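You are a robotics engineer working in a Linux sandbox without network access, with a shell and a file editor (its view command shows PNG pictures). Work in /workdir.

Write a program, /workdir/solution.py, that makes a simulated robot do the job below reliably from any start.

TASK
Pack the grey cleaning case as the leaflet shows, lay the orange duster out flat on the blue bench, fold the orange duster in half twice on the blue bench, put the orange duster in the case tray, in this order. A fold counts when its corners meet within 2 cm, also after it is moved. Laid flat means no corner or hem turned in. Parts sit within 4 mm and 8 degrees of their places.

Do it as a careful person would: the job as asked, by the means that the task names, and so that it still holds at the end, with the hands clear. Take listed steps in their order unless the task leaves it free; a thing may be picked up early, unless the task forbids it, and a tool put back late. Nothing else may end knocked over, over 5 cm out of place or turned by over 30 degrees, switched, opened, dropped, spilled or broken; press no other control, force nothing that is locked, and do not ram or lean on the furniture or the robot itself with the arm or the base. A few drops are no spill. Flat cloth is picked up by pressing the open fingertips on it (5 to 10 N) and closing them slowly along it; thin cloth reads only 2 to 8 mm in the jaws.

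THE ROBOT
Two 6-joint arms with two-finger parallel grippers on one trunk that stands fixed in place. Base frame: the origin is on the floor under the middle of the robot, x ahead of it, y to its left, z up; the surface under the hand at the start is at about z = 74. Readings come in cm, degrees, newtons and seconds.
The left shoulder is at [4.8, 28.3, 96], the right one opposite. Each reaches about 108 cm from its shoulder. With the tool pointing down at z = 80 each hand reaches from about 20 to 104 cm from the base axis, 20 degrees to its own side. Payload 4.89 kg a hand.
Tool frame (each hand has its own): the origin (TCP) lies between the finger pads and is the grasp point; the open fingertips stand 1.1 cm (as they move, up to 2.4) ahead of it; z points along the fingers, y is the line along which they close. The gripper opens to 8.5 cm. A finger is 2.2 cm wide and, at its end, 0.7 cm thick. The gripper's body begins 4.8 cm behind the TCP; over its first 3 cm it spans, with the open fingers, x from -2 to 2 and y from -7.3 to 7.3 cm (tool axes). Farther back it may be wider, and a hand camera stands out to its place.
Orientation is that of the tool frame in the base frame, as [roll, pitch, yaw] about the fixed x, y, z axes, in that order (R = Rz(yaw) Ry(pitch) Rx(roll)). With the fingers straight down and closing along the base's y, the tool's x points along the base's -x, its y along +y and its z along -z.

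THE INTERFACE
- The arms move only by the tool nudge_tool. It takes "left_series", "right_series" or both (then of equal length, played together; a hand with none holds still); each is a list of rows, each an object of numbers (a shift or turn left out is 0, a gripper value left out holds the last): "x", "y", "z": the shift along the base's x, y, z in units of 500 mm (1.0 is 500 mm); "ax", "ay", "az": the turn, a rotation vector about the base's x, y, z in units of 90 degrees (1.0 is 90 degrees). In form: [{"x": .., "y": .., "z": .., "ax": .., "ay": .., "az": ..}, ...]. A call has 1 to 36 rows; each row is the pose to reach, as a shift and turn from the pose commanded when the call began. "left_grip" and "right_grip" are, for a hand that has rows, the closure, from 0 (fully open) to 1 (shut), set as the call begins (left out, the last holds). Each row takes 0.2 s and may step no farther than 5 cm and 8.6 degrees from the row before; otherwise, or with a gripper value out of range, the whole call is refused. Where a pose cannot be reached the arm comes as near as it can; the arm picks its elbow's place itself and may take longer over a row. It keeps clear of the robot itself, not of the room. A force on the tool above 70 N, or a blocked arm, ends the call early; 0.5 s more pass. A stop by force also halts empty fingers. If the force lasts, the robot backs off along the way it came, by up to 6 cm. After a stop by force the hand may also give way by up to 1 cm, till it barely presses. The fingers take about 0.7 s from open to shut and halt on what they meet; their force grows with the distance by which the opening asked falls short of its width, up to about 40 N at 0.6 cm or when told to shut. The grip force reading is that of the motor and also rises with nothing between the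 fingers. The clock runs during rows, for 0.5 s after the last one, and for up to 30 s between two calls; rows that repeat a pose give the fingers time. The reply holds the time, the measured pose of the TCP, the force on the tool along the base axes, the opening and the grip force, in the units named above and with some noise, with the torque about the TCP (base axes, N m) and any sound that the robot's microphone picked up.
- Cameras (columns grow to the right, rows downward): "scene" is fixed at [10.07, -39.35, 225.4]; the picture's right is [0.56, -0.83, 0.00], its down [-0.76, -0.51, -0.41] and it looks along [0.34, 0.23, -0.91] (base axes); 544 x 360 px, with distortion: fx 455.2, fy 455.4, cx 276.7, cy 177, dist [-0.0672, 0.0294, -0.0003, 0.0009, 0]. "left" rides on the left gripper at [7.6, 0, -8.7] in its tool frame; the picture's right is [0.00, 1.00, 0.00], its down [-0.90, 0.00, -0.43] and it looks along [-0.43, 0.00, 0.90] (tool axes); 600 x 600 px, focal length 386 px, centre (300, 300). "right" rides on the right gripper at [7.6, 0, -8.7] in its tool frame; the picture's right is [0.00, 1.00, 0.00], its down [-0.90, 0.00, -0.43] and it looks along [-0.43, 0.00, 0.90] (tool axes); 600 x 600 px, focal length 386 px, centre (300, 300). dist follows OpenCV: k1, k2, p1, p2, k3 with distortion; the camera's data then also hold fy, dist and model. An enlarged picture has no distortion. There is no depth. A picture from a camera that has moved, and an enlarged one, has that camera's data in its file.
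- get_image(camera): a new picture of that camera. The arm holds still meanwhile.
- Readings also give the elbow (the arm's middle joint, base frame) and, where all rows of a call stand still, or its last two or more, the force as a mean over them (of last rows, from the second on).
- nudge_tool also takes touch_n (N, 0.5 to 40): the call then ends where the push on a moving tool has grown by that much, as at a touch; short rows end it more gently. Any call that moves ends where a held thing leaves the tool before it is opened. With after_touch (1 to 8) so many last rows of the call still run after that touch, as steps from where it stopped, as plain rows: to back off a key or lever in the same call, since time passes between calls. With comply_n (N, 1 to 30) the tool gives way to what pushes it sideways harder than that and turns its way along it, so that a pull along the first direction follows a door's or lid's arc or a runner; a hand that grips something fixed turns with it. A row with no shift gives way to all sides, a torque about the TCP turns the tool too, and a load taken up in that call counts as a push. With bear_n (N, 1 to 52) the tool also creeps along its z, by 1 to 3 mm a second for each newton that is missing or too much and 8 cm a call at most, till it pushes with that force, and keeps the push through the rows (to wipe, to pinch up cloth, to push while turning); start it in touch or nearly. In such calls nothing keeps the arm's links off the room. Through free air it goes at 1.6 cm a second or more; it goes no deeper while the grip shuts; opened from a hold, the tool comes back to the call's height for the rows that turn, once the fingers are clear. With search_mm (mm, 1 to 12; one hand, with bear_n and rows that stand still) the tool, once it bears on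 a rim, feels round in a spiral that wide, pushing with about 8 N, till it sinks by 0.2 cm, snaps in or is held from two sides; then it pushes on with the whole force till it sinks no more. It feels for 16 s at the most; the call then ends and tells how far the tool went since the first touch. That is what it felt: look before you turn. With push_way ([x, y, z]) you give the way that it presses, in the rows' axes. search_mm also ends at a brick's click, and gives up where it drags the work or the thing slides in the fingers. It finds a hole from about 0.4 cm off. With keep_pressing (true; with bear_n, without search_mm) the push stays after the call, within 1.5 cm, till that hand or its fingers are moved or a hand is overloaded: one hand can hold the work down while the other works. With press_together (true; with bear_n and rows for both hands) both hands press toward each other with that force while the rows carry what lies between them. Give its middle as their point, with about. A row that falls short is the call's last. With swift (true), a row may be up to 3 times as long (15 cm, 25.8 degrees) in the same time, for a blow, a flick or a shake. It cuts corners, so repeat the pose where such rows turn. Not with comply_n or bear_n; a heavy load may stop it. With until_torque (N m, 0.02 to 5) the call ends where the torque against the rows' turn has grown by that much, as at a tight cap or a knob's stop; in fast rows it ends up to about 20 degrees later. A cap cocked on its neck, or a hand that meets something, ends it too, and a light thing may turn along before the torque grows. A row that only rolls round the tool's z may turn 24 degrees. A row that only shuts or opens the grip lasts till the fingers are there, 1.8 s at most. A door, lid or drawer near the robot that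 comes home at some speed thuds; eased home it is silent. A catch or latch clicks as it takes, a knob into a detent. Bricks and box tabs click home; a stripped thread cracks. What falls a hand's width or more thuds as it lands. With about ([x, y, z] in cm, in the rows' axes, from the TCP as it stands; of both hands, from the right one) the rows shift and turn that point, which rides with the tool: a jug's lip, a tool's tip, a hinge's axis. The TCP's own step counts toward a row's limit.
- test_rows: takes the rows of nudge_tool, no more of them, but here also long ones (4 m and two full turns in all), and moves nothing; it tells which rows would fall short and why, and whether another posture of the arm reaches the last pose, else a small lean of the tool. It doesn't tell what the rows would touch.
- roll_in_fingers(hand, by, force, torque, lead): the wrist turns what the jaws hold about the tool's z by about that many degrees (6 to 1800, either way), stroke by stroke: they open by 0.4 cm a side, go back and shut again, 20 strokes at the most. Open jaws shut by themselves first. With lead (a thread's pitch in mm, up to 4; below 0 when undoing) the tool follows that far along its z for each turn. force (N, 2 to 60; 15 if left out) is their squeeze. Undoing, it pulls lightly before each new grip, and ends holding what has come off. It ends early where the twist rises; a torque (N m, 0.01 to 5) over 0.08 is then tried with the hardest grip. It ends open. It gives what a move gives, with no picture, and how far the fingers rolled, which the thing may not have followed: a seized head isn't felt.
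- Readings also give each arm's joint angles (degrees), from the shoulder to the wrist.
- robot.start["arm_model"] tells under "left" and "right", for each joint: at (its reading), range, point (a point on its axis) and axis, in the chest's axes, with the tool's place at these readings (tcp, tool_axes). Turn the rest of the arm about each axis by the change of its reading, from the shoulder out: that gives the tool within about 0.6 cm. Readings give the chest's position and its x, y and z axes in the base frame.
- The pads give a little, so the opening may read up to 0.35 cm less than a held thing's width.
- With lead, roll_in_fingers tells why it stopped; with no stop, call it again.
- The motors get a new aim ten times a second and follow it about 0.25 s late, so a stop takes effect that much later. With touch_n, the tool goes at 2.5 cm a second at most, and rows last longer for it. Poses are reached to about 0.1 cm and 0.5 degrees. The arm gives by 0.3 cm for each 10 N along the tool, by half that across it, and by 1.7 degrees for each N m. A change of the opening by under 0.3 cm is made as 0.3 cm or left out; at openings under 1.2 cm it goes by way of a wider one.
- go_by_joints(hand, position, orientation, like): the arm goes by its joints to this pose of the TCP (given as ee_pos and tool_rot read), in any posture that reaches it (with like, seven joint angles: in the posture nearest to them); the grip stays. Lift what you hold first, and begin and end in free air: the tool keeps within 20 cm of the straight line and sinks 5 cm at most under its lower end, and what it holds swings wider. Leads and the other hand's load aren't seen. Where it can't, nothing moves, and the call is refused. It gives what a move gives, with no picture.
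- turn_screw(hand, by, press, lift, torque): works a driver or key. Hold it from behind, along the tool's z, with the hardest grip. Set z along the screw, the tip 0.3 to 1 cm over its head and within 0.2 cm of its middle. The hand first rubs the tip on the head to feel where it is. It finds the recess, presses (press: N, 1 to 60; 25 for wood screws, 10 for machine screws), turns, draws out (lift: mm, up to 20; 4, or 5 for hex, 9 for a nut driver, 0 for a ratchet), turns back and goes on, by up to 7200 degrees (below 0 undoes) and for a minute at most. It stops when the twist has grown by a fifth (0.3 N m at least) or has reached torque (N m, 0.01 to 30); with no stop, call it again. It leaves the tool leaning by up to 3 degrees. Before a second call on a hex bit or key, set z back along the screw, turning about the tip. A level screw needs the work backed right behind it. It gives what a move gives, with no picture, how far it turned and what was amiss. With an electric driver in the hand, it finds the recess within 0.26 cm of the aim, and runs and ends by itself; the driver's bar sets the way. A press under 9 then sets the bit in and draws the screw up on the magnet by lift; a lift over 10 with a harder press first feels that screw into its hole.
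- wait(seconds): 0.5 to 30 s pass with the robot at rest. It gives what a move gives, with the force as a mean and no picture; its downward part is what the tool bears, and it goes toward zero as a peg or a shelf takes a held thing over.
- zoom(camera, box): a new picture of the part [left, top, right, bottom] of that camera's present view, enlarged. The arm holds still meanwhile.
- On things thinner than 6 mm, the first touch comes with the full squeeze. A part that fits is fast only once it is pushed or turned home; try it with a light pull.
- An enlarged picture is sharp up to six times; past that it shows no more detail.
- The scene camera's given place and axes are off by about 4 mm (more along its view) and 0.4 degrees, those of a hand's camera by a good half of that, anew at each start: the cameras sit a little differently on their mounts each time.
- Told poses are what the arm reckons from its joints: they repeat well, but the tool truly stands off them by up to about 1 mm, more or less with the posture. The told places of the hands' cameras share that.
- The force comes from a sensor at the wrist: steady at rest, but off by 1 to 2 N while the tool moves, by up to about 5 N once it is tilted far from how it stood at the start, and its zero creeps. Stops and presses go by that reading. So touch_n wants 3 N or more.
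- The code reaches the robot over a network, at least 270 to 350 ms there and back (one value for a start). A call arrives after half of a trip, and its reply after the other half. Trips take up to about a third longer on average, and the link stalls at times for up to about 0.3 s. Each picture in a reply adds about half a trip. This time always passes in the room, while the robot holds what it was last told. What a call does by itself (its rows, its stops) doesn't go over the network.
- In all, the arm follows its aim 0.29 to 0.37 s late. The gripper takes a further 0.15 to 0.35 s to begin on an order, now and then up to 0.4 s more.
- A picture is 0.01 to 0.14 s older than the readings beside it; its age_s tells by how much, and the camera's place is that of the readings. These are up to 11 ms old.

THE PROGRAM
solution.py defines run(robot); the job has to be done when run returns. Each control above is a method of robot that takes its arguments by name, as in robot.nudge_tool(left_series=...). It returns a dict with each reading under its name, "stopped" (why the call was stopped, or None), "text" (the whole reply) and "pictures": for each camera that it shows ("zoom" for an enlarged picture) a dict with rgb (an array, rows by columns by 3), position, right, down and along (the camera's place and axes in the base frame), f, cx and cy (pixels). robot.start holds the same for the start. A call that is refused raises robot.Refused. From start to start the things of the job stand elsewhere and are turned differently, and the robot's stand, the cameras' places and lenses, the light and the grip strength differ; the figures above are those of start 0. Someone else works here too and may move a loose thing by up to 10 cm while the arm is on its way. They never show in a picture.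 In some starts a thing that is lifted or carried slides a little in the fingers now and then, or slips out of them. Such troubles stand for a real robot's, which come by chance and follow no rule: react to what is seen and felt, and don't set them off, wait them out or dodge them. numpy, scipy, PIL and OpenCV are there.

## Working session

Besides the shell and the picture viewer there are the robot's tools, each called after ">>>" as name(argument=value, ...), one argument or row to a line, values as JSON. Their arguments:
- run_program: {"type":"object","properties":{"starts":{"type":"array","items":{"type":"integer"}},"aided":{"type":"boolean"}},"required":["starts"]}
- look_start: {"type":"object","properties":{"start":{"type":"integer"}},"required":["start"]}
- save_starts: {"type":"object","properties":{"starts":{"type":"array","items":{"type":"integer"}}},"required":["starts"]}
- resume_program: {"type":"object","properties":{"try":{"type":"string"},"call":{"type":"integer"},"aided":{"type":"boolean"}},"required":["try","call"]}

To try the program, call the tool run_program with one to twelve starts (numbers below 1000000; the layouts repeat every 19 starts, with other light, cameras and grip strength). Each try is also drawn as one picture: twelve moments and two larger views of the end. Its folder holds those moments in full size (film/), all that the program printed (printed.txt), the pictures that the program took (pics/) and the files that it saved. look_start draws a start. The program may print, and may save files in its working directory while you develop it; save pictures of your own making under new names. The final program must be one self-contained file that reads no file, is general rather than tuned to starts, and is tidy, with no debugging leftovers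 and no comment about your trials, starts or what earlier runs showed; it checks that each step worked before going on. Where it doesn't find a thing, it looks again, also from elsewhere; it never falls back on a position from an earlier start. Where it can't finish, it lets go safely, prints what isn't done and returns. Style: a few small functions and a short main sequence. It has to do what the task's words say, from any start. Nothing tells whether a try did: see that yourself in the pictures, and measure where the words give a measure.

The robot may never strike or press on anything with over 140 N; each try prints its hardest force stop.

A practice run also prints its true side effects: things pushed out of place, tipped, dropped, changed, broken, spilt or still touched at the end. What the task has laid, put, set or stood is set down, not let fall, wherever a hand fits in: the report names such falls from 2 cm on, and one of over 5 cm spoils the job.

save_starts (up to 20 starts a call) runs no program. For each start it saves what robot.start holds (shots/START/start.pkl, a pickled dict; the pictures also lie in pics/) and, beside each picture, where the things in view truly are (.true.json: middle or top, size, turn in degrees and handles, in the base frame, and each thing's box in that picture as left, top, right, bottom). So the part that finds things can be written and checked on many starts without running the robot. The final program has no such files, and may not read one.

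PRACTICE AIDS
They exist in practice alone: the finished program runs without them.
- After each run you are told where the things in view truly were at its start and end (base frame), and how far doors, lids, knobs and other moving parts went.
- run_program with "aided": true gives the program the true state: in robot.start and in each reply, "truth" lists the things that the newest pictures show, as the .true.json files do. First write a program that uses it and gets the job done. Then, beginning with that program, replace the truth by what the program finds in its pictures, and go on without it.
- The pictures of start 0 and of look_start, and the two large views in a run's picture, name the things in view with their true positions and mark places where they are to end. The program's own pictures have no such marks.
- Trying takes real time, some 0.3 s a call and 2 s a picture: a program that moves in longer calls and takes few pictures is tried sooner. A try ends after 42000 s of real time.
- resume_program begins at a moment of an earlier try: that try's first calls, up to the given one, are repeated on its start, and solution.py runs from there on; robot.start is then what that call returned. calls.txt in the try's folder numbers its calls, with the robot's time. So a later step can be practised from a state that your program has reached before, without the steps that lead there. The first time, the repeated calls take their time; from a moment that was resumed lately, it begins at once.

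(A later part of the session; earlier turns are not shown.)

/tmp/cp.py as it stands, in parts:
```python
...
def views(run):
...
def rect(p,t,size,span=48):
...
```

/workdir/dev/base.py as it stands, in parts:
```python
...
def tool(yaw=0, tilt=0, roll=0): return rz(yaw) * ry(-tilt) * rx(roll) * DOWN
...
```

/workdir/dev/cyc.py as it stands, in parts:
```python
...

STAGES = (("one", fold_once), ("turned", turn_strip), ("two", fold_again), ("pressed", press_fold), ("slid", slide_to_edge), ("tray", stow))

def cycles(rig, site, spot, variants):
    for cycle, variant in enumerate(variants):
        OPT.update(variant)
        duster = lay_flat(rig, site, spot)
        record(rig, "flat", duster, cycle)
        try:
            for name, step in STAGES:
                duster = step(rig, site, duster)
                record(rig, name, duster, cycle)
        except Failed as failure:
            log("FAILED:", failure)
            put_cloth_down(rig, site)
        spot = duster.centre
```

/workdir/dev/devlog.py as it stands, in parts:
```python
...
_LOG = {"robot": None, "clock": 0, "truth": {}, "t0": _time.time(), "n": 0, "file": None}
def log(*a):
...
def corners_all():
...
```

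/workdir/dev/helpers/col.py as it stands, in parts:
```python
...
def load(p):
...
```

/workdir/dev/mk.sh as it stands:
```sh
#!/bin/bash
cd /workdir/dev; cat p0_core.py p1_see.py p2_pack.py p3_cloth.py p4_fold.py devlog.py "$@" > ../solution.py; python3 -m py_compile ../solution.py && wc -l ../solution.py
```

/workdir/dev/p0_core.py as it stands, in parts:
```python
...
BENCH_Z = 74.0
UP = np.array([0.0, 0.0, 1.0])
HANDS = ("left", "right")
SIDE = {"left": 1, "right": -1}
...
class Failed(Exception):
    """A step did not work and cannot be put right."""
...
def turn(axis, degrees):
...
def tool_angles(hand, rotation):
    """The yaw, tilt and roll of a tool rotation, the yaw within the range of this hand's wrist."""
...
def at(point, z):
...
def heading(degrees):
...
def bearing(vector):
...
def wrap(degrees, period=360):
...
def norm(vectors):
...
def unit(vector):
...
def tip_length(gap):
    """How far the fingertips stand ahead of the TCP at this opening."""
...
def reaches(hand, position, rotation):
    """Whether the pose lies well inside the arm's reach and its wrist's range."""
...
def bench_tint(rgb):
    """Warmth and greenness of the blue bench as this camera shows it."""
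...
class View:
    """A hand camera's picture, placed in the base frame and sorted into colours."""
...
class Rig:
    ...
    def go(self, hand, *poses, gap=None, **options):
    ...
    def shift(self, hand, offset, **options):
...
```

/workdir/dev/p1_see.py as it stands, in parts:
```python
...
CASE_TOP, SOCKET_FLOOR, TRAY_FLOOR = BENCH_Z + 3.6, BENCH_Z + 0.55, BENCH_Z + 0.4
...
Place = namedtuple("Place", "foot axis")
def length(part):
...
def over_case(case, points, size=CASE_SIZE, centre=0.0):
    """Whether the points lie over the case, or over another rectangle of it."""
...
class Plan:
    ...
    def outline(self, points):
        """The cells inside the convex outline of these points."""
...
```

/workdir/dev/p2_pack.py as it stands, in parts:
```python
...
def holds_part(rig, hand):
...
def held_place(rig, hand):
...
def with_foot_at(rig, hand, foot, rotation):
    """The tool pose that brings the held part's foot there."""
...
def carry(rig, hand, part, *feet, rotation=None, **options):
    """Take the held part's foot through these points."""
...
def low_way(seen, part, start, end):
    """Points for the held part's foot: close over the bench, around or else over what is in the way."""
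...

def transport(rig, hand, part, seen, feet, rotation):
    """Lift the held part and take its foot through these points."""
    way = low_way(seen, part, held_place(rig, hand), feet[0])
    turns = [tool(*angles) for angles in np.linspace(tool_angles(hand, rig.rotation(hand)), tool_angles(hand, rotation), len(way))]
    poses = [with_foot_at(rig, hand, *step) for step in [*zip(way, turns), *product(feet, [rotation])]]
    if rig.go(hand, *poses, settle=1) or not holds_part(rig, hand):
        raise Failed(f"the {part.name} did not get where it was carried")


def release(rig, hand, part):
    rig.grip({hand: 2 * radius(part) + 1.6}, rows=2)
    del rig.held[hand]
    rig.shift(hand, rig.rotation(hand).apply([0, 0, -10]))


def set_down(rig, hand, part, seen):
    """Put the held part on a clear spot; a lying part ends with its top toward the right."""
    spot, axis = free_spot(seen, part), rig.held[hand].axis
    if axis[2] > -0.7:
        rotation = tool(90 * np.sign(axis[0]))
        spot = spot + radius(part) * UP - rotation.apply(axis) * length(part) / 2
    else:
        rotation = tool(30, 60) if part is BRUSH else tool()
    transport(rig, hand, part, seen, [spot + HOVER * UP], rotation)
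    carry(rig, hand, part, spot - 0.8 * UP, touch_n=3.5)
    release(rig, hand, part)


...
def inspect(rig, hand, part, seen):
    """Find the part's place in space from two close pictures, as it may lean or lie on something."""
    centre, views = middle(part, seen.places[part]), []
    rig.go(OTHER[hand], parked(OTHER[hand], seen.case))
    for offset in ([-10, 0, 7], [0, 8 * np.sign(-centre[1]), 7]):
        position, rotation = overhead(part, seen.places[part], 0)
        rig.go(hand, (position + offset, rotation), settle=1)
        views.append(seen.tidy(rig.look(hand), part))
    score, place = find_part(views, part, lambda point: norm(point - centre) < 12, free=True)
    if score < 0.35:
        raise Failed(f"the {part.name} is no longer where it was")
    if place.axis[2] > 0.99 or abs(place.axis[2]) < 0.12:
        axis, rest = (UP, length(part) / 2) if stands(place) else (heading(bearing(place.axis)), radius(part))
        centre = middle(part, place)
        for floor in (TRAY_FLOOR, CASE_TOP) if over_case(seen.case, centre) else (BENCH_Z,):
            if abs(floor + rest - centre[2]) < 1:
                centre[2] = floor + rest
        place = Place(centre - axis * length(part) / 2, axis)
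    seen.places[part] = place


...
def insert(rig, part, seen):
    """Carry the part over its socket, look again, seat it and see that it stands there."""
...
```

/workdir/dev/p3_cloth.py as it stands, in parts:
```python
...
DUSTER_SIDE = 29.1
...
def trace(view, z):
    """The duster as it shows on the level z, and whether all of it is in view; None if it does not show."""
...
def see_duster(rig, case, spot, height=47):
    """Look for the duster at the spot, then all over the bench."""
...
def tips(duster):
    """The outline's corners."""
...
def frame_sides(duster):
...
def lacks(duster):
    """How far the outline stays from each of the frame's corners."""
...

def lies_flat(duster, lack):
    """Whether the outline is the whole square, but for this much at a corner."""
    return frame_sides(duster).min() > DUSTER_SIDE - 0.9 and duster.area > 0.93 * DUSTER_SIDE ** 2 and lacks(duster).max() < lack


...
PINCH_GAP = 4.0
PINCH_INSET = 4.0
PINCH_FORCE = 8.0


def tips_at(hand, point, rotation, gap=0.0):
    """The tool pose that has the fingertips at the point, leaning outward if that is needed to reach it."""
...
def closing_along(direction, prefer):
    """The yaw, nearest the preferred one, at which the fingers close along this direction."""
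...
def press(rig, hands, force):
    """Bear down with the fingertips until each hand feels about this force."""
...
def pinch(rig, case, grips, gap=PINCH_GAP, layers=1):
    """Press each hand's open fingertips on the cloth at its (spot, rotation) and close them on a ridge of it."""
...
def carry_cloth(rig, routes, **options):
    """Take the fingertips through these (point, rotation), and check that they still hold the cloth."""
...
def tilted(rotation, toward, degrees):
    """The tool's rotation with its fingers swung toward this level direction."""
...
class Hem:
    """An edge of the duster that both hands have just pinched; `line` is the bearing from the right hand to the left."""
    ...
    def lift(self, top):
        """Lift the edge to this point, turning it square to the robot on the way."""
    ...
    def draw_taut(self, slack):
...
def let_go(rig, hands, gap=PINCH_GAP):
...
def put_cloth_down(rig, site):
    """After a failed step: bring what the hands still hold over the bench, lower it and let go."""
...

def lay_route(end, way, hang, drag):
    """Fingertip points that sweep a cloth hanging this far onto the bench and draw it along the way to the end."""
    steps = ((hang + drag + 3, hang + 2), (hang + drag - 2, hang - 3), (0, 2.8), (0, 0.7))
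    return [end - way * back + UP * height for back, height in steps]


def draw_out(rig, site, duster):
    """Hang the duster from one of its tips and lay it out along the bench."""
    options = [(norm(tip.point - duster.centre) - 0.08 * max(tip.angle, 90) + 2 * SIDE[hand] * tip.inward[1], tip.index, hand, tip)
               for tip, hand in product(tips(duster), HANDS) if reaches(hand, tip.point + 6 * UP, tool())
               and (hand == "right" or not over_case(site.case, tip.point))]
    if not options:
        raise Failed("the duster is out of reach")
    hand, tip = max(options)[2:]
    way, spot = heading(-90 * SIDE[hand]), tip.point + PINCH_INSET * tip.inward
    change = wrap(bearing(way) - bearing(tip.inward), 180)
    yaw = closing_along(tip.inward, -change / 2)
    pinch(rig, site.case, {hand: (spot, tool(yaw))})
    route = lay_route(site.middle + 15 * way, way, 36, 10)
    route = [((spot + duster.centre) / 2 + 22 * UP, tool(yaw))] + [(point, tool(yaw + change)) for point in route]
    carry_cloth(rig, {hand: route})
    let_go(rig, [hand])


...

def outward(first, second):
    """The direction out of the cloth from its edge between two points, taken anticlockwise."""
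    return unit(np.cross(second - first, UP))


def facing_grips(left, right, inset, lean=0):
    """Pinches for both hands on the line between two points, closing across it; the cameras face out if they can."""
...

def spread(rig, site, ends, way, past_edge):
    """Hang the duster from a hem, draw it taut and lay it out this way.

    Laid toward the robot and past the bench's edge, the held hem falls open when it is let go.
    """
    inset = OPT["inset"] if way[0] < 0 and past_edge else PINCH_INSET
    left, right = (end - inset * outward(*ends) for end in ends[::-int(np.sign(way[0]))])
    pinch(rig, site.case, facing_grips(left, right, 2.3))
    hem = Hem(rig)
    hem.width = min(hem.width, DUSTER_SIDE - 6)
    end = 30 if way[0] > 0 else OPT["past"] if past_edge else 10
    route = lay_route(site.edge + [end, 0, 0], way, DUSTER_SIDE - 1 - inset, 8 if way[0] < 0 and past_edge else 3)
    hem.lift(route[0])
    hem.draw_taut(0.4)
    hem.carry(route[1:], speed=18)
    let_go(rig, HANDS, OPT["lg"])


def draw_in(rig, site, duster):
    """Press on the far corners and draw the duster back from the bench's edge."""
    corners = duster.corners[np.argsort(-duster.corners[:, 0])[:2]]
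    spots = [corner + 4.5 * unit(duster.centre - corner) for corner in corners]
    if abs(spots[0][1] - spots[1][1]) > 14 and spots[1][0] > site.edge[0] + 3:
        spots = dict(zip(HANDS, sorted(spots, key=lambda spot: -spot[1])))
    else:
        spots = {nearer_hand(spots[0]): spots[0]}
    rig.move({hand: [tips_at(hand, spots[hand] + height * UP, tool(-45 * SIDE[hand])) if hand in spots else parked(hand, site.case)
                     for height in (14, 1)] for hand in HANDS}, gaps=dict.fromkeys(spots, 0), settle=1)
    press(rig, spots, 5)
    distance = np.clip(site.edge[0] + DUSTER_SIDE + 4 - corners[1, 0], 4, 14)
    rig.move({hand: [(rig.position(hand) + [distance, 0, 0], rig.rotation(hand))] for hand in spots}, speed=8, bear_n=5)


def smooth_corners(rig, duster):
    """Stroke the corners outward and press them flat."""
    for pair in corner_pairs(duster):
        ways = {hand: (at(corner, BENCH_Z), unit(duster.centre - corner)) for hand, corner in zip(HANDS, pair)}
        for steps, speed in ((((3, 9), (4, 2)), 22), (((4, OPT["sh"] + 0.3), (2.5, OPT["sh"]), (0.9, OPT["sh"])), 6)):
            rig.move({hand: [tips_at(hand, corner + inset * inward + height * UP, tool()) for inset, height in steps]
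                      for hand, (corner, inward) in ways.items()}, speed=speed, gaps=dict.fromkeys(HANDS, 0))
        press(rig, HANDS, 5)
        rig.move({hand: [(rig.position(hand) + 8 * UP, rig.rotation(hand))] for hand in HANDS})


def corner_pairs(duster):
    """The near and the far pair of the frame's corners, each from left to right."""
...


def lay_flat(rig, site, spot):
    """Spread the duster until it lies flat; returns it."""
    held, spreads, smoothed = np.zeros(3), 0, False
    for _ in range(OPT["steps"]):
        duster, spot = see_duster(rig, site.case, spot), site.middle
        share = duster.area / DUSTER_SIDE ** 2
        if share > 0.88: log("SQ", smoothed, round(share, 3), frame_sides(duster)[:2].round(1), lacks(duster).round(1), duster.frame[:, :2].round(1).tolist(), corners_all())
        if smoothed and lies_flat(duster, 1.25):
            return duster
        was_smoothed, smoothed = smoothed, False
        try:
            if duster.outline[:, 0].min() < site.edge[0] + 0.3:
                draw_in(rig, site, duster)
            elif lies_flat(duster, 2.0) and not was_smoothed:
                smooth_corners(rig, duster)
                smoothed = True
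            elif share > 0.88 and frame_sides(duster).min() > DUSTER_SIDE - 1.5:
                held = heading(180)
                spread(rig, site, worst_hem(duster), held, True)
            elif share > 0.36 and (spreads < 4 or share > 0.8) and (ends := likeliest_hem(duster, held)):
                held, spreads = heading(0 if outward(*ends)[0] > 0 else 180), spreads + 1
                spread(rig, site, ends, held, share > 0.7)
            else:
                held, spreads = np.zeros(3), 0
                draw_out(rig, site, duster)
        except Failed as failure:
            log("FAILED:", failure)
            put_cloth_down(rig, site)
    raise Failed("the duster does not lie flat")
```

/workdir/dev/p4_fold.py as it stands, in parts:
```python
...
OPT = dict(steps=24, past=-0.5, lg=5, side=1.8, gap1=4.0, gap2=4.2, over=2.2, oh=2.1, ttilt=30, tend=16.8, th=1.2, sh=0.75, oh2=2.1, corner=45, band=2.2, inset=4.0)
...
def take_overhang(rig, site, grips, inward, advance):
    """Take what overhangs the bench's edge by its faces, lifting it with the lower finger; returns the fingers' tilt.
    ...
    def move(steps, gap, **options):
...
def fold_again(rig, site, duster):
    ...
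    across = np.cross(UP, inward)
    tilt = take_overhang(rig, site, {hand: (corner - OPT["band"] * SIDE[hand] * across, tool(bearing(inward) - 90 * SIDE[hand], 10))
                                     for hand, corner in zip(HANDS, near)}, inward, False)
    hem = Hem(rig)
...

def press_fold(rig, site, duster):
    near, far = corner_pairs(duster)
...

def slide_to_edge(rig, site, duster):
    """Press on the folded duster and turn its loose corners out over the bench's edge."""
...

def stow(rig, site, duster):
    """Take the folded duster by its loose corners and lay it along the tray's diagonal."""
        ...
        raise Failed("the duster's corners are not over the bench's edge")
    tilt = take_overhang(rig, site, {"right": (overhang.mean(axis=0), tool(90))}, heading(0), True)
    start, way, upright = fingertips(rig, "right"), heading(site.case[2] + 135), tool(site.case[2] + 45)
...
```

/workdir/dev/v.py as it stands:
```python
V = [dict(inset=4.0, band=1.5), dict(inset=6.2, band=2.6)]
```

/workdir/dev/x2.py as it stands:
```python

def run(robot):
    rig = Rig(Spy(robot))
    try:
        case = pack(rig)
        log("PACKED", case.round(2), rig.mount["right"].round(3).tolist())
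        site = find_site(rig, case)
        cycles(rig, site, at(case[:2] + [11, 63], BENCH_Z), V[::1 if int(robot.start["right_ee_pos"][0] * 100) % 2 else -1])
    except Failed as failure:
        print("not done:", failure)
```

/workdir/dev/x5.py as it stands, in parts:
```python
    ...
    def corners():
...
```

```bash
cd /workdir; for s in 8 11 6 18 5; do echo "== $s"; sed -n '/REC 0 turned/,/REC 0 tray/p' runs/071_start$s/log.txt | grep -E "clamped|back|above|down" | sed -E 's/ r[0-9]+\]/]/' | cut -c1-200; done; cat /tmp/recpics.py
```

```text
== 8
[636s #258] clamped [(0.36, 10.2), (0.25, 34.9)] [[76.8, 7.8, 0.6], [48.6, 4.2, 1.7], [48.1, 6.9, 1.9], [76.8, 7.8, 0.3]]
[639s #260] back 30 [[76.8, 7.8, 0.6], [48.6, 4.2, 1.8], [48.2, 7.0, 2.0], [76.8, 7.8, 0.3]]
[644s #261] above [[76.8, 7.8, 0.6], [74.1, 4.6, 5.1], [74.3, 7.3, 5.7], [76.8, 7.8, 0.3]]
[646s #262] down [75.9  0.5 74. ] [[77.7, 7.9, 74.2], [77.9, -6.9, 74.2]]
[719s #293] clamped [(0.39, 34.9)] [[49.5, -0.2, 2.3], [50.6, 2.1, 1.1], [49.1, -0.2, 2.9], [49.8, -0.4, 1.9]]
== 11
[1034s #406] clamped [(0.29, 27.6), (0.29, 27.7)] [[72.2, 7.2, 0.1], [43.7, 7.2, 1.7], [43.3, 7.1, 2.1], [71.9, 7.4, 0.1]]
[1034s #406] back 40 [[72.2, 7.2, 0.1], [43.7, 7.2, 1.7], [43.3, 7.1, 2.1], [71.9, 7.4, 0.1]]
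[1039s #407] above [[72.2, 7.2, 0.1], [69.2, 7.2, 4.7], [69.7, 7.1, 5.3], [71.9, 7.4, 0.1]]
[1042s #408] down [71.1 -0.2 74. ] [[72.9, 7.3, 74.2], [72.9, -7.6, 74.2]]
[1113s #438] clamped [(0.43, 28.2)] [[44.1, -0.3, 2.7], [44.2, -0.7, 2.7], [44.0, -0.4, 3.1], [44.6, -0.5, 2.0]]
== 6
[941s #351] clamped [(0.28, 20.3), (0.38, 19.9)] [[76.8, 9.7, 0.9], [48.2, 7.8, 2.1], [47.9, 8.3, 2.2], [76.6, 10.0, 0.1]]
[941s #351] back 25 [[76.8, 9.7, 0.9], [48.2, 7.8, 2.1], [47.9, 8.3, 2.2], [76.6, 10.0, 0.1]]
[946s #352] above [[76.8, 9.7, 0.9], [74.0, 8.6, 5.6], [74.1, 9.0, 6.1], [76.6, 10.0, 0.1]]
[948s #353] down [75.8  2.6 74. ] [[77.5, 10.1, 74.2], [78.0, -4.6, 74.2]]
[1023s #383] clamped [(0.45, 20.0)] [[49.3, 2.6, 2.3], [49.3, 3.5, 2.4], [49.1, 3.2, 2.8], [49.7, 2.5, 1.8]]
== 18
[596s #229] clamped [(0.36, 6.3), (0.24, 39.1)] [[62.1, 7.2, 0.9], [33.6, 7.2, 2.1], [33.4, 6.8, 2.2], [61.9, 7.3, 0.1]]
[601s #231] back 40 [[61.9, 7.4, 0.9], [33.4, 7.2, 2.4], [33.4, 6.8, 2.3], [61.7, 7.4, 0.1]]
[606s #232] above [[61.9, 7.3, 0.9], [59.5, 7.1, 5.3], [59.6, 6.7, 5.6], [61.7, 7.4, 0.1]]
[608s #233] down [60.8  0.  74. ] [[62.8, 7.5, 74.2], [62.7, -7.5, 74.2]]
[687s #265] clamped [(0.32, 38.9)] [[35.0, -0.3, 1.8], [34.3, 0.3, 2.8], [34.5, 0.5, 2.8], [35.4, -0.9, 1.3]]
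== 5
[595s #239] clamped [(0.31, 9.8), (0.24, 42.8)] [[72.1, 15.2, 0.2], [43.6, 13.8, 2.0], [43.3, 13.8, 2.1], [71.7, 15.1, 0.1]]
[599s #241] back 30 [[72.1, 15.2, 0.2], [43.6, 13.8, 2.1], [43.4, 13.8, 2.2], [71.7, 15.1, 0.1]]
[603s #242] above [[72.2, 15.2, 0.2], [69.5, 14.4, 5.4], [69.6, 14.4, 5.9], [71.8, 15.1, 0.1]]
[606s #243] down [71.3  7.2 74. ] [[72.8, 14.7, 74.2], [73.1, -0.2, 74.2]]
[678s #273] clamped [(0.41, 42.8)] [[44.4, 7.0, 2.6], [44.4, 7.6, 2.7], [44.3, 7.5, 3.0], [44.9, 6.7, 2.0]]
import sys,glob,json,os,re
# recpics.py RUN stage : list zoom picture files for REC lines of that stage
out=[]
for run in sorted(glob.glob(f'/workdir/runs/{sys.argv[1]}_*')):
    if not os.path.exists(run+'/cycles.jsonl'): continue
    rows=[json.loads(l) for l in open(run+'/cycles.jsonl')]
    rows=[r for r in rows if r['stage']!='flat']
    z=sorted(glob.glob(run+'/pics/*zoom.png'))[-len(rows):]
    for r,f in zip(rows,z):
        if r['stage']==sys.argv[2]:
            n=f"/tmp/rp/{run[-2:]}c{r['cycle']}_{r['miss']}.png"; os.makedirs('/tmp/rp',exist_ok=True); os.system(f'cp {f} {n}'); out.append(n)
print(' '.join(out))
```

```bash
cd /workdir; python3 - <<'E'
import sys,json,cv2,numpy as np
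sys.path.insert(0,'/tmp'); import cp
ims=[]
for s in (8,11,6,18):
    run=f'071_start{s}'; V=cp.views(run)
    for l in open(f'/workdir/runs/{run}/cycles.jsonl'):
        r=json.loads(l)
        if r['stage'] in('flat','one','turned','two','tray'):
            n,p,t=[v for v in V if v[0]<=r['call']][-1]
            im=cp.rect(p,t,300,34 if r['stage'] in('flat','one','turned') else 22)[0]
            cv2.putText(im,f"{s} {r['stage']} {r['miss']}",(2,12),0,0.45,(255,255,255),1); ims.append(im)
cv2.imwrite('view/a.png',np.vstack([np.hstack(ims[i:i+5]) for i in range(0,20,5)]))
E
```

```text
(no output)
```

View /workdir/view/a.png

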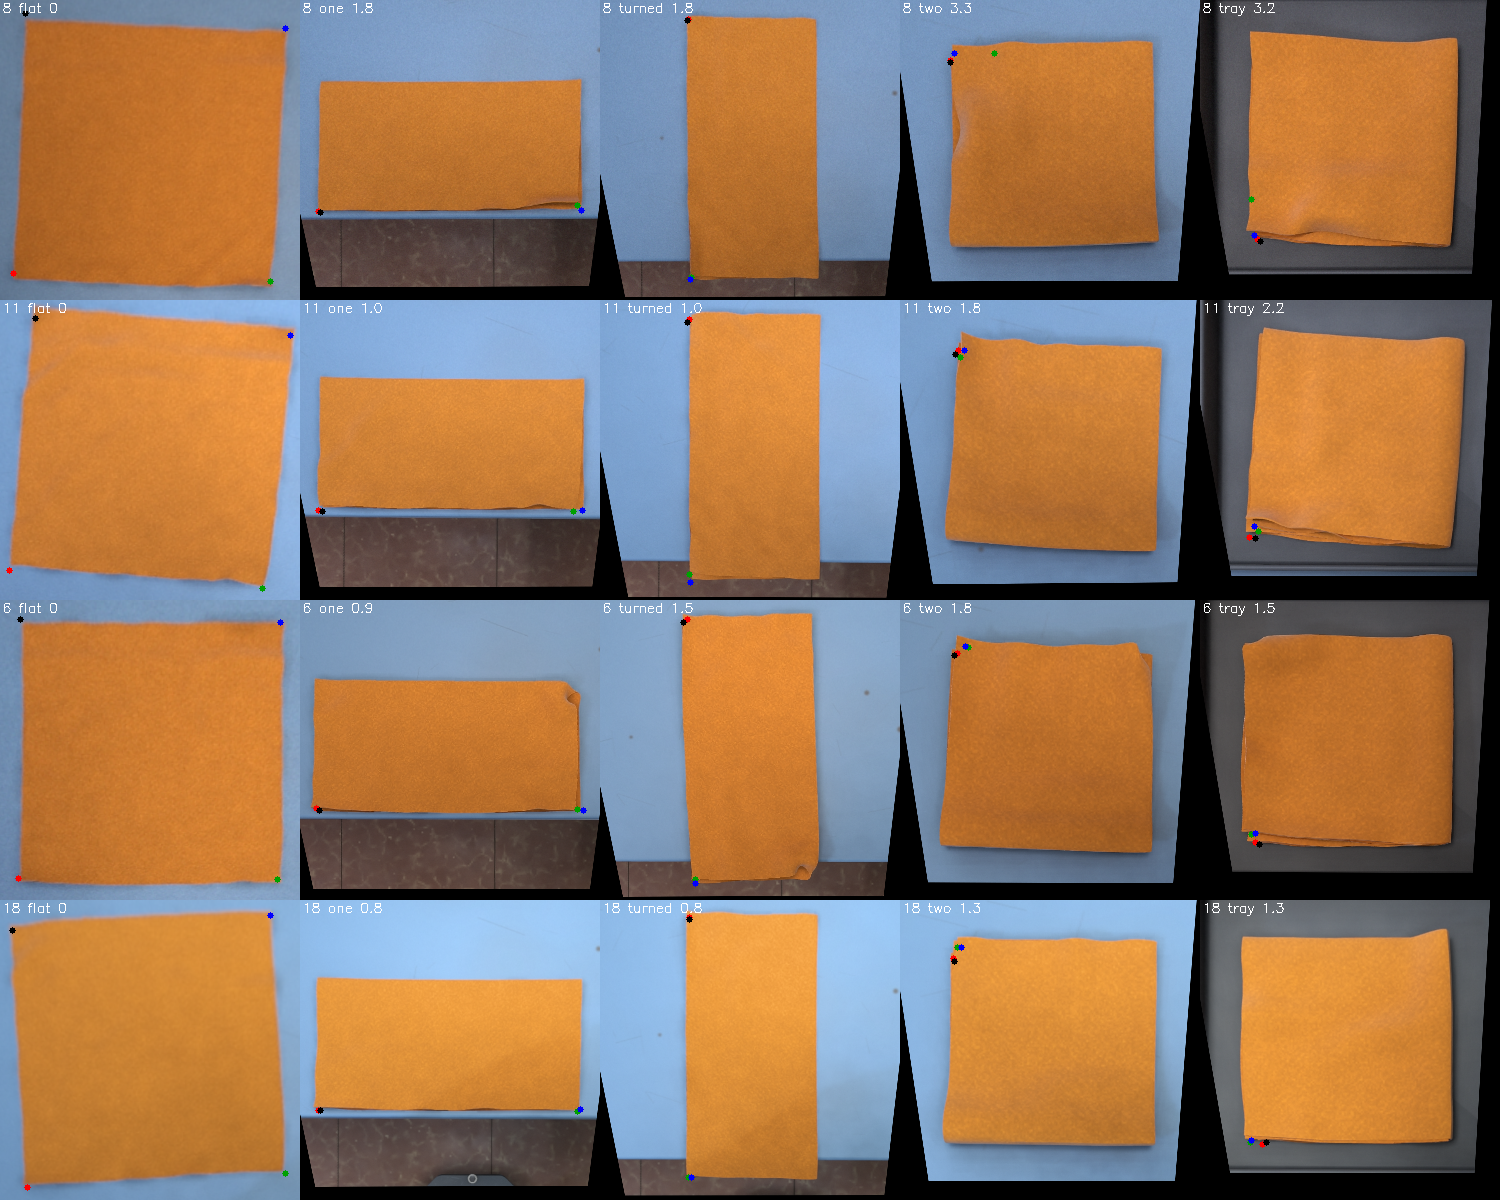

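```bash
cd /workdir/dev; cp p3_cloth.py old_p3_c10.txt; cp p4_fold.py old_p4_c10b.txt; python3 - <<'E'
import re
p=open('p2_pack.py').read()
old=p[p.index("def transport("):p.index("def release(")]
new='''def transport(rig, hand, part, seen, feet, rotation):
    """Lift the held part and take its foot through these points, checking at the first that it has not slid down."""
    way, width = low_way(seen, part, held_place(rig, hand), feet[0]), rig.gap(hand)
    turns = [tool(*angles) for angles in np.linspace(tool_angles(hand, rig.rotation(hand)), tool_angles(hand, rotation), len(way))]
    for steps in filter(None, (list(zip(way, turns)), list(product(feet[1:], [rotation])))):
        if rig.go(hand, *(with_foot_at(rig, hand, *step) for step in steps), settle=1) or not holds_part(rig, hand):
            raise Failed(f"the {part.name} did not get where it was carried")
        foot, axis = rig.held[hand]
        if rig.gap(hand) < width - 0.2 and axis[2] < -0.7:
            rig.held[hand] = Place(foot - axis * (length(part) - part.hold - 1), axis)
            raise Failed(f"the {part.name} slid in the fingers")


'''
p=p.replace(old,new)
p=p.replace("carry(rig, hand, part, spot - 0.8 * UP, touch_n=3.5)","carry(rig, hand, part, spot - 4 * UP, touch_n=3.5)")
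p=p.replace('''    if score < 0.35:
        raise Failed(f"the {part.name} is no longer where it was")
''','''    if score < 0.35:
        return
''')
open('p2_pack.py','w').write(p)

p=open('p3_cloth.py').read()
p=p.replace('''def lay_route(end, way, hang, drag):
    """Fingertip points that sweep a cloth hanging this far onto the bench and draw it along the way to the end."""
    steps = ((hang + drag + 3, hang + 2), (hang + drag - 2, hang - 3), (0, 2.8), (0, 0.7))''','''def lay_route(end, way, hang, drag):
    """Fingertip points that sweep a cloth hanging this far onto the bench and draw it along the way to the end."""
    steps = ((hang + drag + 3, hang + 2), (hang + drag - 2, hang - 3), (0, OPT["inset"] - 1.2), (0, 0.7))''')
old=p[p.index("def draw_out("):p.index("def outward(")]
new='''def draw_out(rig, site, duster, whim):
    """Hang the duster from one of its tips and lay it out along the bench; `whim` varies the choice of the tip."""
    options = [(norm(tip.point - duster.centre) - 0.08 * max(tip.angle, 90) + 2 * SIDE[hand] * tip.inward[1]
                + whim * DICE.normal(), hand, tip)
               for tip, hand in product(tips(duster), HANDS) if reaches(hand, tip.point + 6 * UP, tool())
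               and (hand == "right" or not over_case(site.case, tip.point))]
    if not options:
        raise Failed("the duster is out of reach")
    _, hand, tip = max(options, key=lambda option: option[0])
    way, spot = heading(-90 * SIDE[hand]), tip.point + min(OPT["inset"], 5.5) * tip.inward
    log("draw", whim, hand, np.round(tip.point, 1))
    change = wrap(bearing(way) - bearing(tip.inward), 180)
    yaw = closing_along(tip.inward, -change / 2)
    pinch(rig, site.case, {hand: (spot, tool(yaw))})
    route = lay_route(site.middle + 15 * way, way, 36, 10)
    route = [((spot + duster.centre) / 2 + 22 * UP, tool(yaw))] + [(point, tool(yaw + change)) for point in route]
    carry_cloth(rig, {hand: route})
    let_go(rig, [hand])


def hem_merit(duster, first, second, held):
    """How much the outline from one tip on to another looks like a whole hem, other than the one last `held`."""
    between = np.roll(duster.outline, -first.index, axis=0)[:(second.index - first.index) % len(duster.outline)]
    chord = second.point - first.point
    bulge = abs(np.cross(unit(chord), between - first.point)[:, 2]).mean()
    span, again = norm(chord) - DUSTER_SIDE, outward(first.point, second.point) @ held
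    shortness, sameness = np.interp(share(duster), (0.7, 0.9), (0.5, 2)), np.interp(again, (-1, 0.5, 0.8), (-1.5, 0.7, 5))
    return -max(-shortness * span, 3 * (span - 0.8)) - bulge - sameness - 0.08 * (abs(first.angle - 90) + abs(second.angle - 90))


def likeliest_hem(duster, held, whim):
    """The two tips, anticlockwise, that most look like the ends of a hem; or None."""
    options = [(hem_merit(duster, first, second, held) + whim * DICE.normal(), first.point, second.point)
               for first, second in permutations(tips(duster), 2) if norm(first.point - second.point) > 19]
    merit, *ends = max(options, key=lambda option: option[0], default=[-99])
    log("hem", round(merit, 1), whim, np.round(ends, 1).tolist())
    return ends if merit > -3 - 12 * share(duster) else None


'''
p=p.replace(old,new)
p=p.replace('''def lies_flat(duster, lack):
    """Whether the outline is the whole square, but for this much at a corner."""
    return frame_sides(duster).min() > DUSTER_SIDE - 0.9 and duster.area > 0.93 * DUSTER_SIDE ** 2 and lacks(duster).max() < lack''','''def share(duster):
    """How much of the duster's area shows."""
    return duster.area / DUSTER_SIDE ** 2


def lies_flat(duster, lack):
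    """Whether the outline is the whole square, but for this much at a corner."""
    return frame_sides(duster).min() > DUSTER_SIDE - 0.9 and share(duster) > 0.93 and lacks(duster).max() < lack''')
p=p.replace("PINCH_FORCE = 8.0\n","PINCH_FORCE = 8.0\nDICE = np.random.default_rng(1)\n").replace("PINCH_INSET = 4.0\n","")
old=p[p.index("def spread("):p.index("def draw_in(")]
new='''def spread(rig, site, ends, way, past_edge):
    """Hang the duster from a hem, draw it taut and lay it out this way.

    Laid toward the robot and past the bench's edge, the held hem falls open when it is let go.
    """
    inset = OPT["inset"]
    left, right = (end - inset * outward(*ends) for end in ends[::-int(np.sign(way[0]))])
    pinch(rig, site.case, facing_grips(left, right, 2.3))
    hem = Hem(rig)
    hem.width = min(hem.width, DUSTER_SIDE - 6)
    end = 30 if way[0] > 0 else OPT["past"] if past_edge else 10
    route = lay_route(site.edge + [end, 0, 0], way, DUSTER_SIDE - 1 - inset, 8 if way[0] < 0 and past_edge else 3)
    hem.lift(route[0])
    hem.draw_taut(0.4)
    hem.carry(route[1:], speed=18)
    let_go(rig, HANDS, 5)


'''
p=p.replace(old,new)
old=p[p.index("def smooth_corners("):p.index("def corner_pairs(")]
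new='''def smooth(rig, corners, centre, level):
    """Stroke each hand's corner outward and press it flat."""
    for steps, speed in ((((4, 9), (6.3, 2)), 22), (((6.3, 0.8), (4, 0.5), (0.9, 0.5)), 6)):
        rig.move({hand: [tips_at(hand, at(corner + inset * unit(centre - corner), level + height), tool()) for inset, height in steps]
                  for hand, corner in corners.items()}, speed=speed, gaps=dict.fromkeys(corners, 0))
    press(rig, corners, 5)
    rig.move({hand: [(rig.position(hand) + 8 * UP, rig.rotation(hand))] for hand in corners})


'''
p=p.replace(old,new)
old=p[p.index("def lay_flat("):]
new='''def lay_flat(rig, site, spot):
    """Spread the duster until it lies flat; returns it. Steps that gain nothing make the next choice more varied."""
    held, best, idle, draws, smoothed = np.zeros(3), 0, 0, 0, False
    for _ in range(OPT["steps"]):
        if _time.time() - _LOG["t0"] > OPT["real"]: break
        duster, spot = see_duster(rig, site.case, spot), site.middle
        if share(duster) > 0.88: log("SQ", smoothed, round(share(duster), 3), frame_sides(duster)[:2].round(1), lacks(duster).round(1), duster.frame[:, :2].round(1).tolist(), corners_all())
        if smoothed and lies_flat(duster, 1.25):
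            return duster
        smoothed = not smoothed and lies_flat(duster, 3.2)
        try:
            if duster.outline[:, 0].min() < site.edge[0] + 0.3:
                smoothed = False
                draw_in(rig, site, duster)
            elif smoothed:
                log("smooth")
                for pair in corner_pairs(duster):
                    smooth(rig, dict(zip(HANDS, pair)), duster.centre, BENCH_Z + 0.15)
            else:
                best, idle = (share(duster), 0) if share(duster) > best + 0.04 else (best, idle + 1)
                patience = np.interp(share(duster), (0.35, 0.36, 0.5, 0.8), (-1, 0, 2, 6))
                if idle <= patience and (ends := likeliest_hem(duster, held, 0.7 * idle)):
                    held, way = outward(*ends), heading(0 if outward(*ends)[0] > 0 else 180)
                    spread(rig, site, ends, way, share(duster) > 0.7)
                    held = way
                else:
                    held, best, draws = np.zeros(3), 0, draws + 1
                    draw_out(rig, site, duster, 3 * (draws > 2))
        except Failed as failure:
            log("FAILED:", failure)
            put_cloth_down(rig, site)
    raise Failed("the duster does not lie flat")
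'''
p=p.replace(old,new)
open('p3_cloth.py','w').write(p)

p=open('p4_fold.py').read()
p=re.sub(r'OPT = dict\(.*\)','OPT = dict(steps=60, real=3600, past=-0.5, side=1.8, over=2.2, oh=2.1, oh2=2.1, corner=45, band=3.2, inset=4.0)',p)
p=p.replace('''{hand: (corner - OPT["band"] * SIDE[hand] * across, tool(bearing(inward) - 90 * SIDE[hand], 10))
                                     for hand, corner in zip(HANDS, near)}''','''{hand: (corner - band * SIDE[hand] * across, tool(bearing(inward) - 90 * SIDE[hand], 13))
                                     for hand, corner, band in zip(HANDS, near, (OPT["band"], 1.5))}''')
old=p[p.index("def press_fold("):p.index("def slide_to_edge(")]
p=p.replace(old,'')
old=p[p.index("def stow("):p.index("    tilt = take_overhang(rig, site, {\"right\"")]
new='''def overhang(site, duster):
    """The middle of what overhangs the bench's edge."""
    beyond = duster.outline[duster.outline[:, 0] < site.edge[0]]
    if len(beyond) == 0:
        raise Failed("the duster's corners are not over the bench's edge")
    return beyond.mean(axis=0)


def bend_down(rig, site, duster):
    """Take the curl out of the overhanging corners: one finger holds them on the edge, the other bends them over it."""
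    gap, rotation = 2.2, tilted(tool(90), heading(0), 32)
    inner = np.array([site.edge[0] + 0.8, overhang(site, duster)[1], BENCH_Z])
    position = inner - rotation.apply([0, 0, tip_length(gap)]) - gap / 2 * turn("y", -32).apply(heading(0))
    rig.go("right", (position + [2, 0, 12], rotation), (position + [2, 0, 2.2], rotation), (position + [0, 0, 2.0], rotation), gap=gap, settle=1)
    rig.go("right", (position - 0.2 * UP, rotation), touch_n=3)
    log("bent", np.round(rig.position("right") - position, 2), corners_all())
    rig.shift("right", [0, 0, 5])
    return see_duster(rig, site.case, duster.centre, 30)


def pat(rig, site, duster):
    corner = duster.frame[np.argmax(duster.frame @ heading(site.case[2] + 135))]
    smooth(rig, {"right": corner}, duster.centre, TRAY_FLOOR + 0.6)
    return see_duster(rig, site.case, duster.centre, 28)


def stow(rig, site, duster):
    """Take the folded duster by its loose corners and lay it along the tray's diagonal."""
'''
p=p.replace(old,new).replace('(overhang.mean(axis=0), tool(90))','(overhang(site, duster), tool(90))')
open('p4_fold.py','w').write(p)

p=open('cyc.py').read()
p=p.replace('("pressed", press_fold), ("slid", slide_to_edge), ("tray", stow))','("slid", slide_to_edge), ("bent", bend_down), ("tray", stow), ("patted", pat))')
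open('cyc.py','w').write(p)
open('v.py','w').write('V = [dict(inset=4.0, past=-0.5), dict(inset=6.2, past=-1.2)] * 3\n')
E
sed -i 's/V\[::1 if int(robot.start\["right_ee_pos"\]\[0\] \* 100) % 2 else -1\]/V[::1 if int(robot.start["right_ee_pos"][0] * 100) % 2 else -1]/' x2.py; sed -i 's/        OPT.update(variant)/        OPT.update(variant); log("VARIANT", variant)/' cyc.py; ./mk.sh cyc.py x2.py v.py; grep -n "share\b" p3_cloth.py p4_fold.py | grep -v "share(" ; cd ..; python3 /tmp/rd.py 071_start12 311 319 | cut -c1-170
```

```text
1665 ../solution.py
p4_fold.py:91:    hem.carry([at(start + share * (end - start), BENCH_Z + height) for share, height, _ in path], tilts=[turned * (tilt + back) for *_, turned in path], speed=12)
312 837.5 L [59.68 19.47 77.64] y 135.2 F[-0.2 0.1 0.6] g0.0/22.6 R [59.69 -2.15 77.57] y -135.1 F[-0.4 -0.3 0.8] g0.0/22.9 
313 839.4 L [59.69 19.47 76.91] y 135.2 F[0.2 -0.1 0.7] g0.0/22.7 R [59.73 -2.14 76.85] y -135.1 F[0.0 -0.6 0.5] g0.0/22.4 
314 841.3 L [59.69 19.47 76.55] y 135.2 F[0.1 0.1 3.1] g0.0/22.4 R [59.75 -2.11 76.5] y -135.1 F[-1.3 -1.4 7.1] g0.0/22.4 
315 844.0 L [70.14 19.48 76.52] y 135.2 F[-1.9 -0.3 4.9] g0.0/22.6 R [70.15 -2.13 76.5] y -135.1 F[-1.1 -0.5 4.5] g0.0/22.4 
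316 846.8 L [70.08 19.48 98.87] y 135.2 F[0.3 0.3 -0.1] g0.0/22.3 R [70.16 -2.13 76.5] y -135.1 F[-1.3 -0.6 4.3] g0.0/22.4 
317 849.4 L [70.1 19.48 98.83] y 135.2 F[0.1 0.1 0.1] g0.0/22.6 R [70.24 -2.14 98.81] y -135.1 F[-0.2 -1.0 0.3] g0.0/22.6 
318 852.9 L [46.03 49.97 115.97] y 179.9 F[0.3 -0.5 0.4] g8.49/0.1 R [53.2 5.26 120.97] y -179.9 F[0.1 -0.3 0.1] g8.51/0.0 
```

```bash
cd /workdir/dev; sed -i 's/patience = np.interp(share(duster), (0.35, 0.36, 0.5, 0.8), (-1, 0, 2, 6))/patience = np.interp(share(duster), (0.33, 0.34, 0.8), (-1, 2, 6))/; s/merit > -3 - 12 \* share(duster)/merit > -6 - 10 * share(duster)/' p3_cloth.py; sed -i 's/for share, height, _ in path/for part, height, _ in path/; s/at(start + share \* (end - start)/at(start + part * (end - start)/' p4_fold.py; ./mk.sh cyc.py x2.py v.py; cat > /tmp/t1.py <<'E'
import sys; sys.path.insert(0,'/workdir'); sys.path.insert(0,'/tmp')
import json,cv2,numpy as np,solution as S,cp
S.log=lambda *a: None
for run,calls in (('071_start2',(232,)),('071_start12',(319,)),('071_start3',(278,303)),('071_start9',(211,)),('071_start1',(170,192)),('071_start17',(385,400))):
    V=cp.views(run)
    tint=S.bench_tint(cv2.imread(V[0][1])[...,::-1])
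    for n in calls:
        _,p,t=[v for v in V if v[0]<=n][-1]
        j=json.load(open(p[:-4]+'.json')); j={k:np.array(v) for k,v in j.items()}; j['rgb']=cv2.imread(p)[...,::-1].copy()
        d,whole=S.trace(S.View(j,tint,np.zeros(6),[]),74.2)
        for held in (180,0):
            e=S.likeliest_hem(d,S.heading(held),0)
            print(run,n,round(S.share(d),2),held,e and round(S.bearing(S.outward(*e))),S.lies_flat(d,3.2))
E
python3 /tmp/t1.py
```

```text
1665 ../solution.py
071_start2 232 0.91 180 89 False
071_start2 232 0.91 0 89 False
071_start12 319 0.97 180 -1 True
071_start12 319 0.97 0 87 True
071_start3 278 0.9 180 -10 False
071_start3 278 0.9 0 -177 False
071_start3 303 0.96 180 1 True
071_start3 303 0.96 0 -90 True
071_start9 211 0.78 180 -4 False
071_start9 211 0.78 0 177 False
071_start1 170 0.86 180 5 False
071_start1 170 0.86 0 -178 False
071_start1 192 0.84 180 -1 False
071_start1 192 0.84 0 180 False
071_start17 385 0.88 180 1 False
071_start17 385 0.88 0 180 False
071_start17 400 0.9 180 -90 False
071_start17 400 0.9 0 180 False
```

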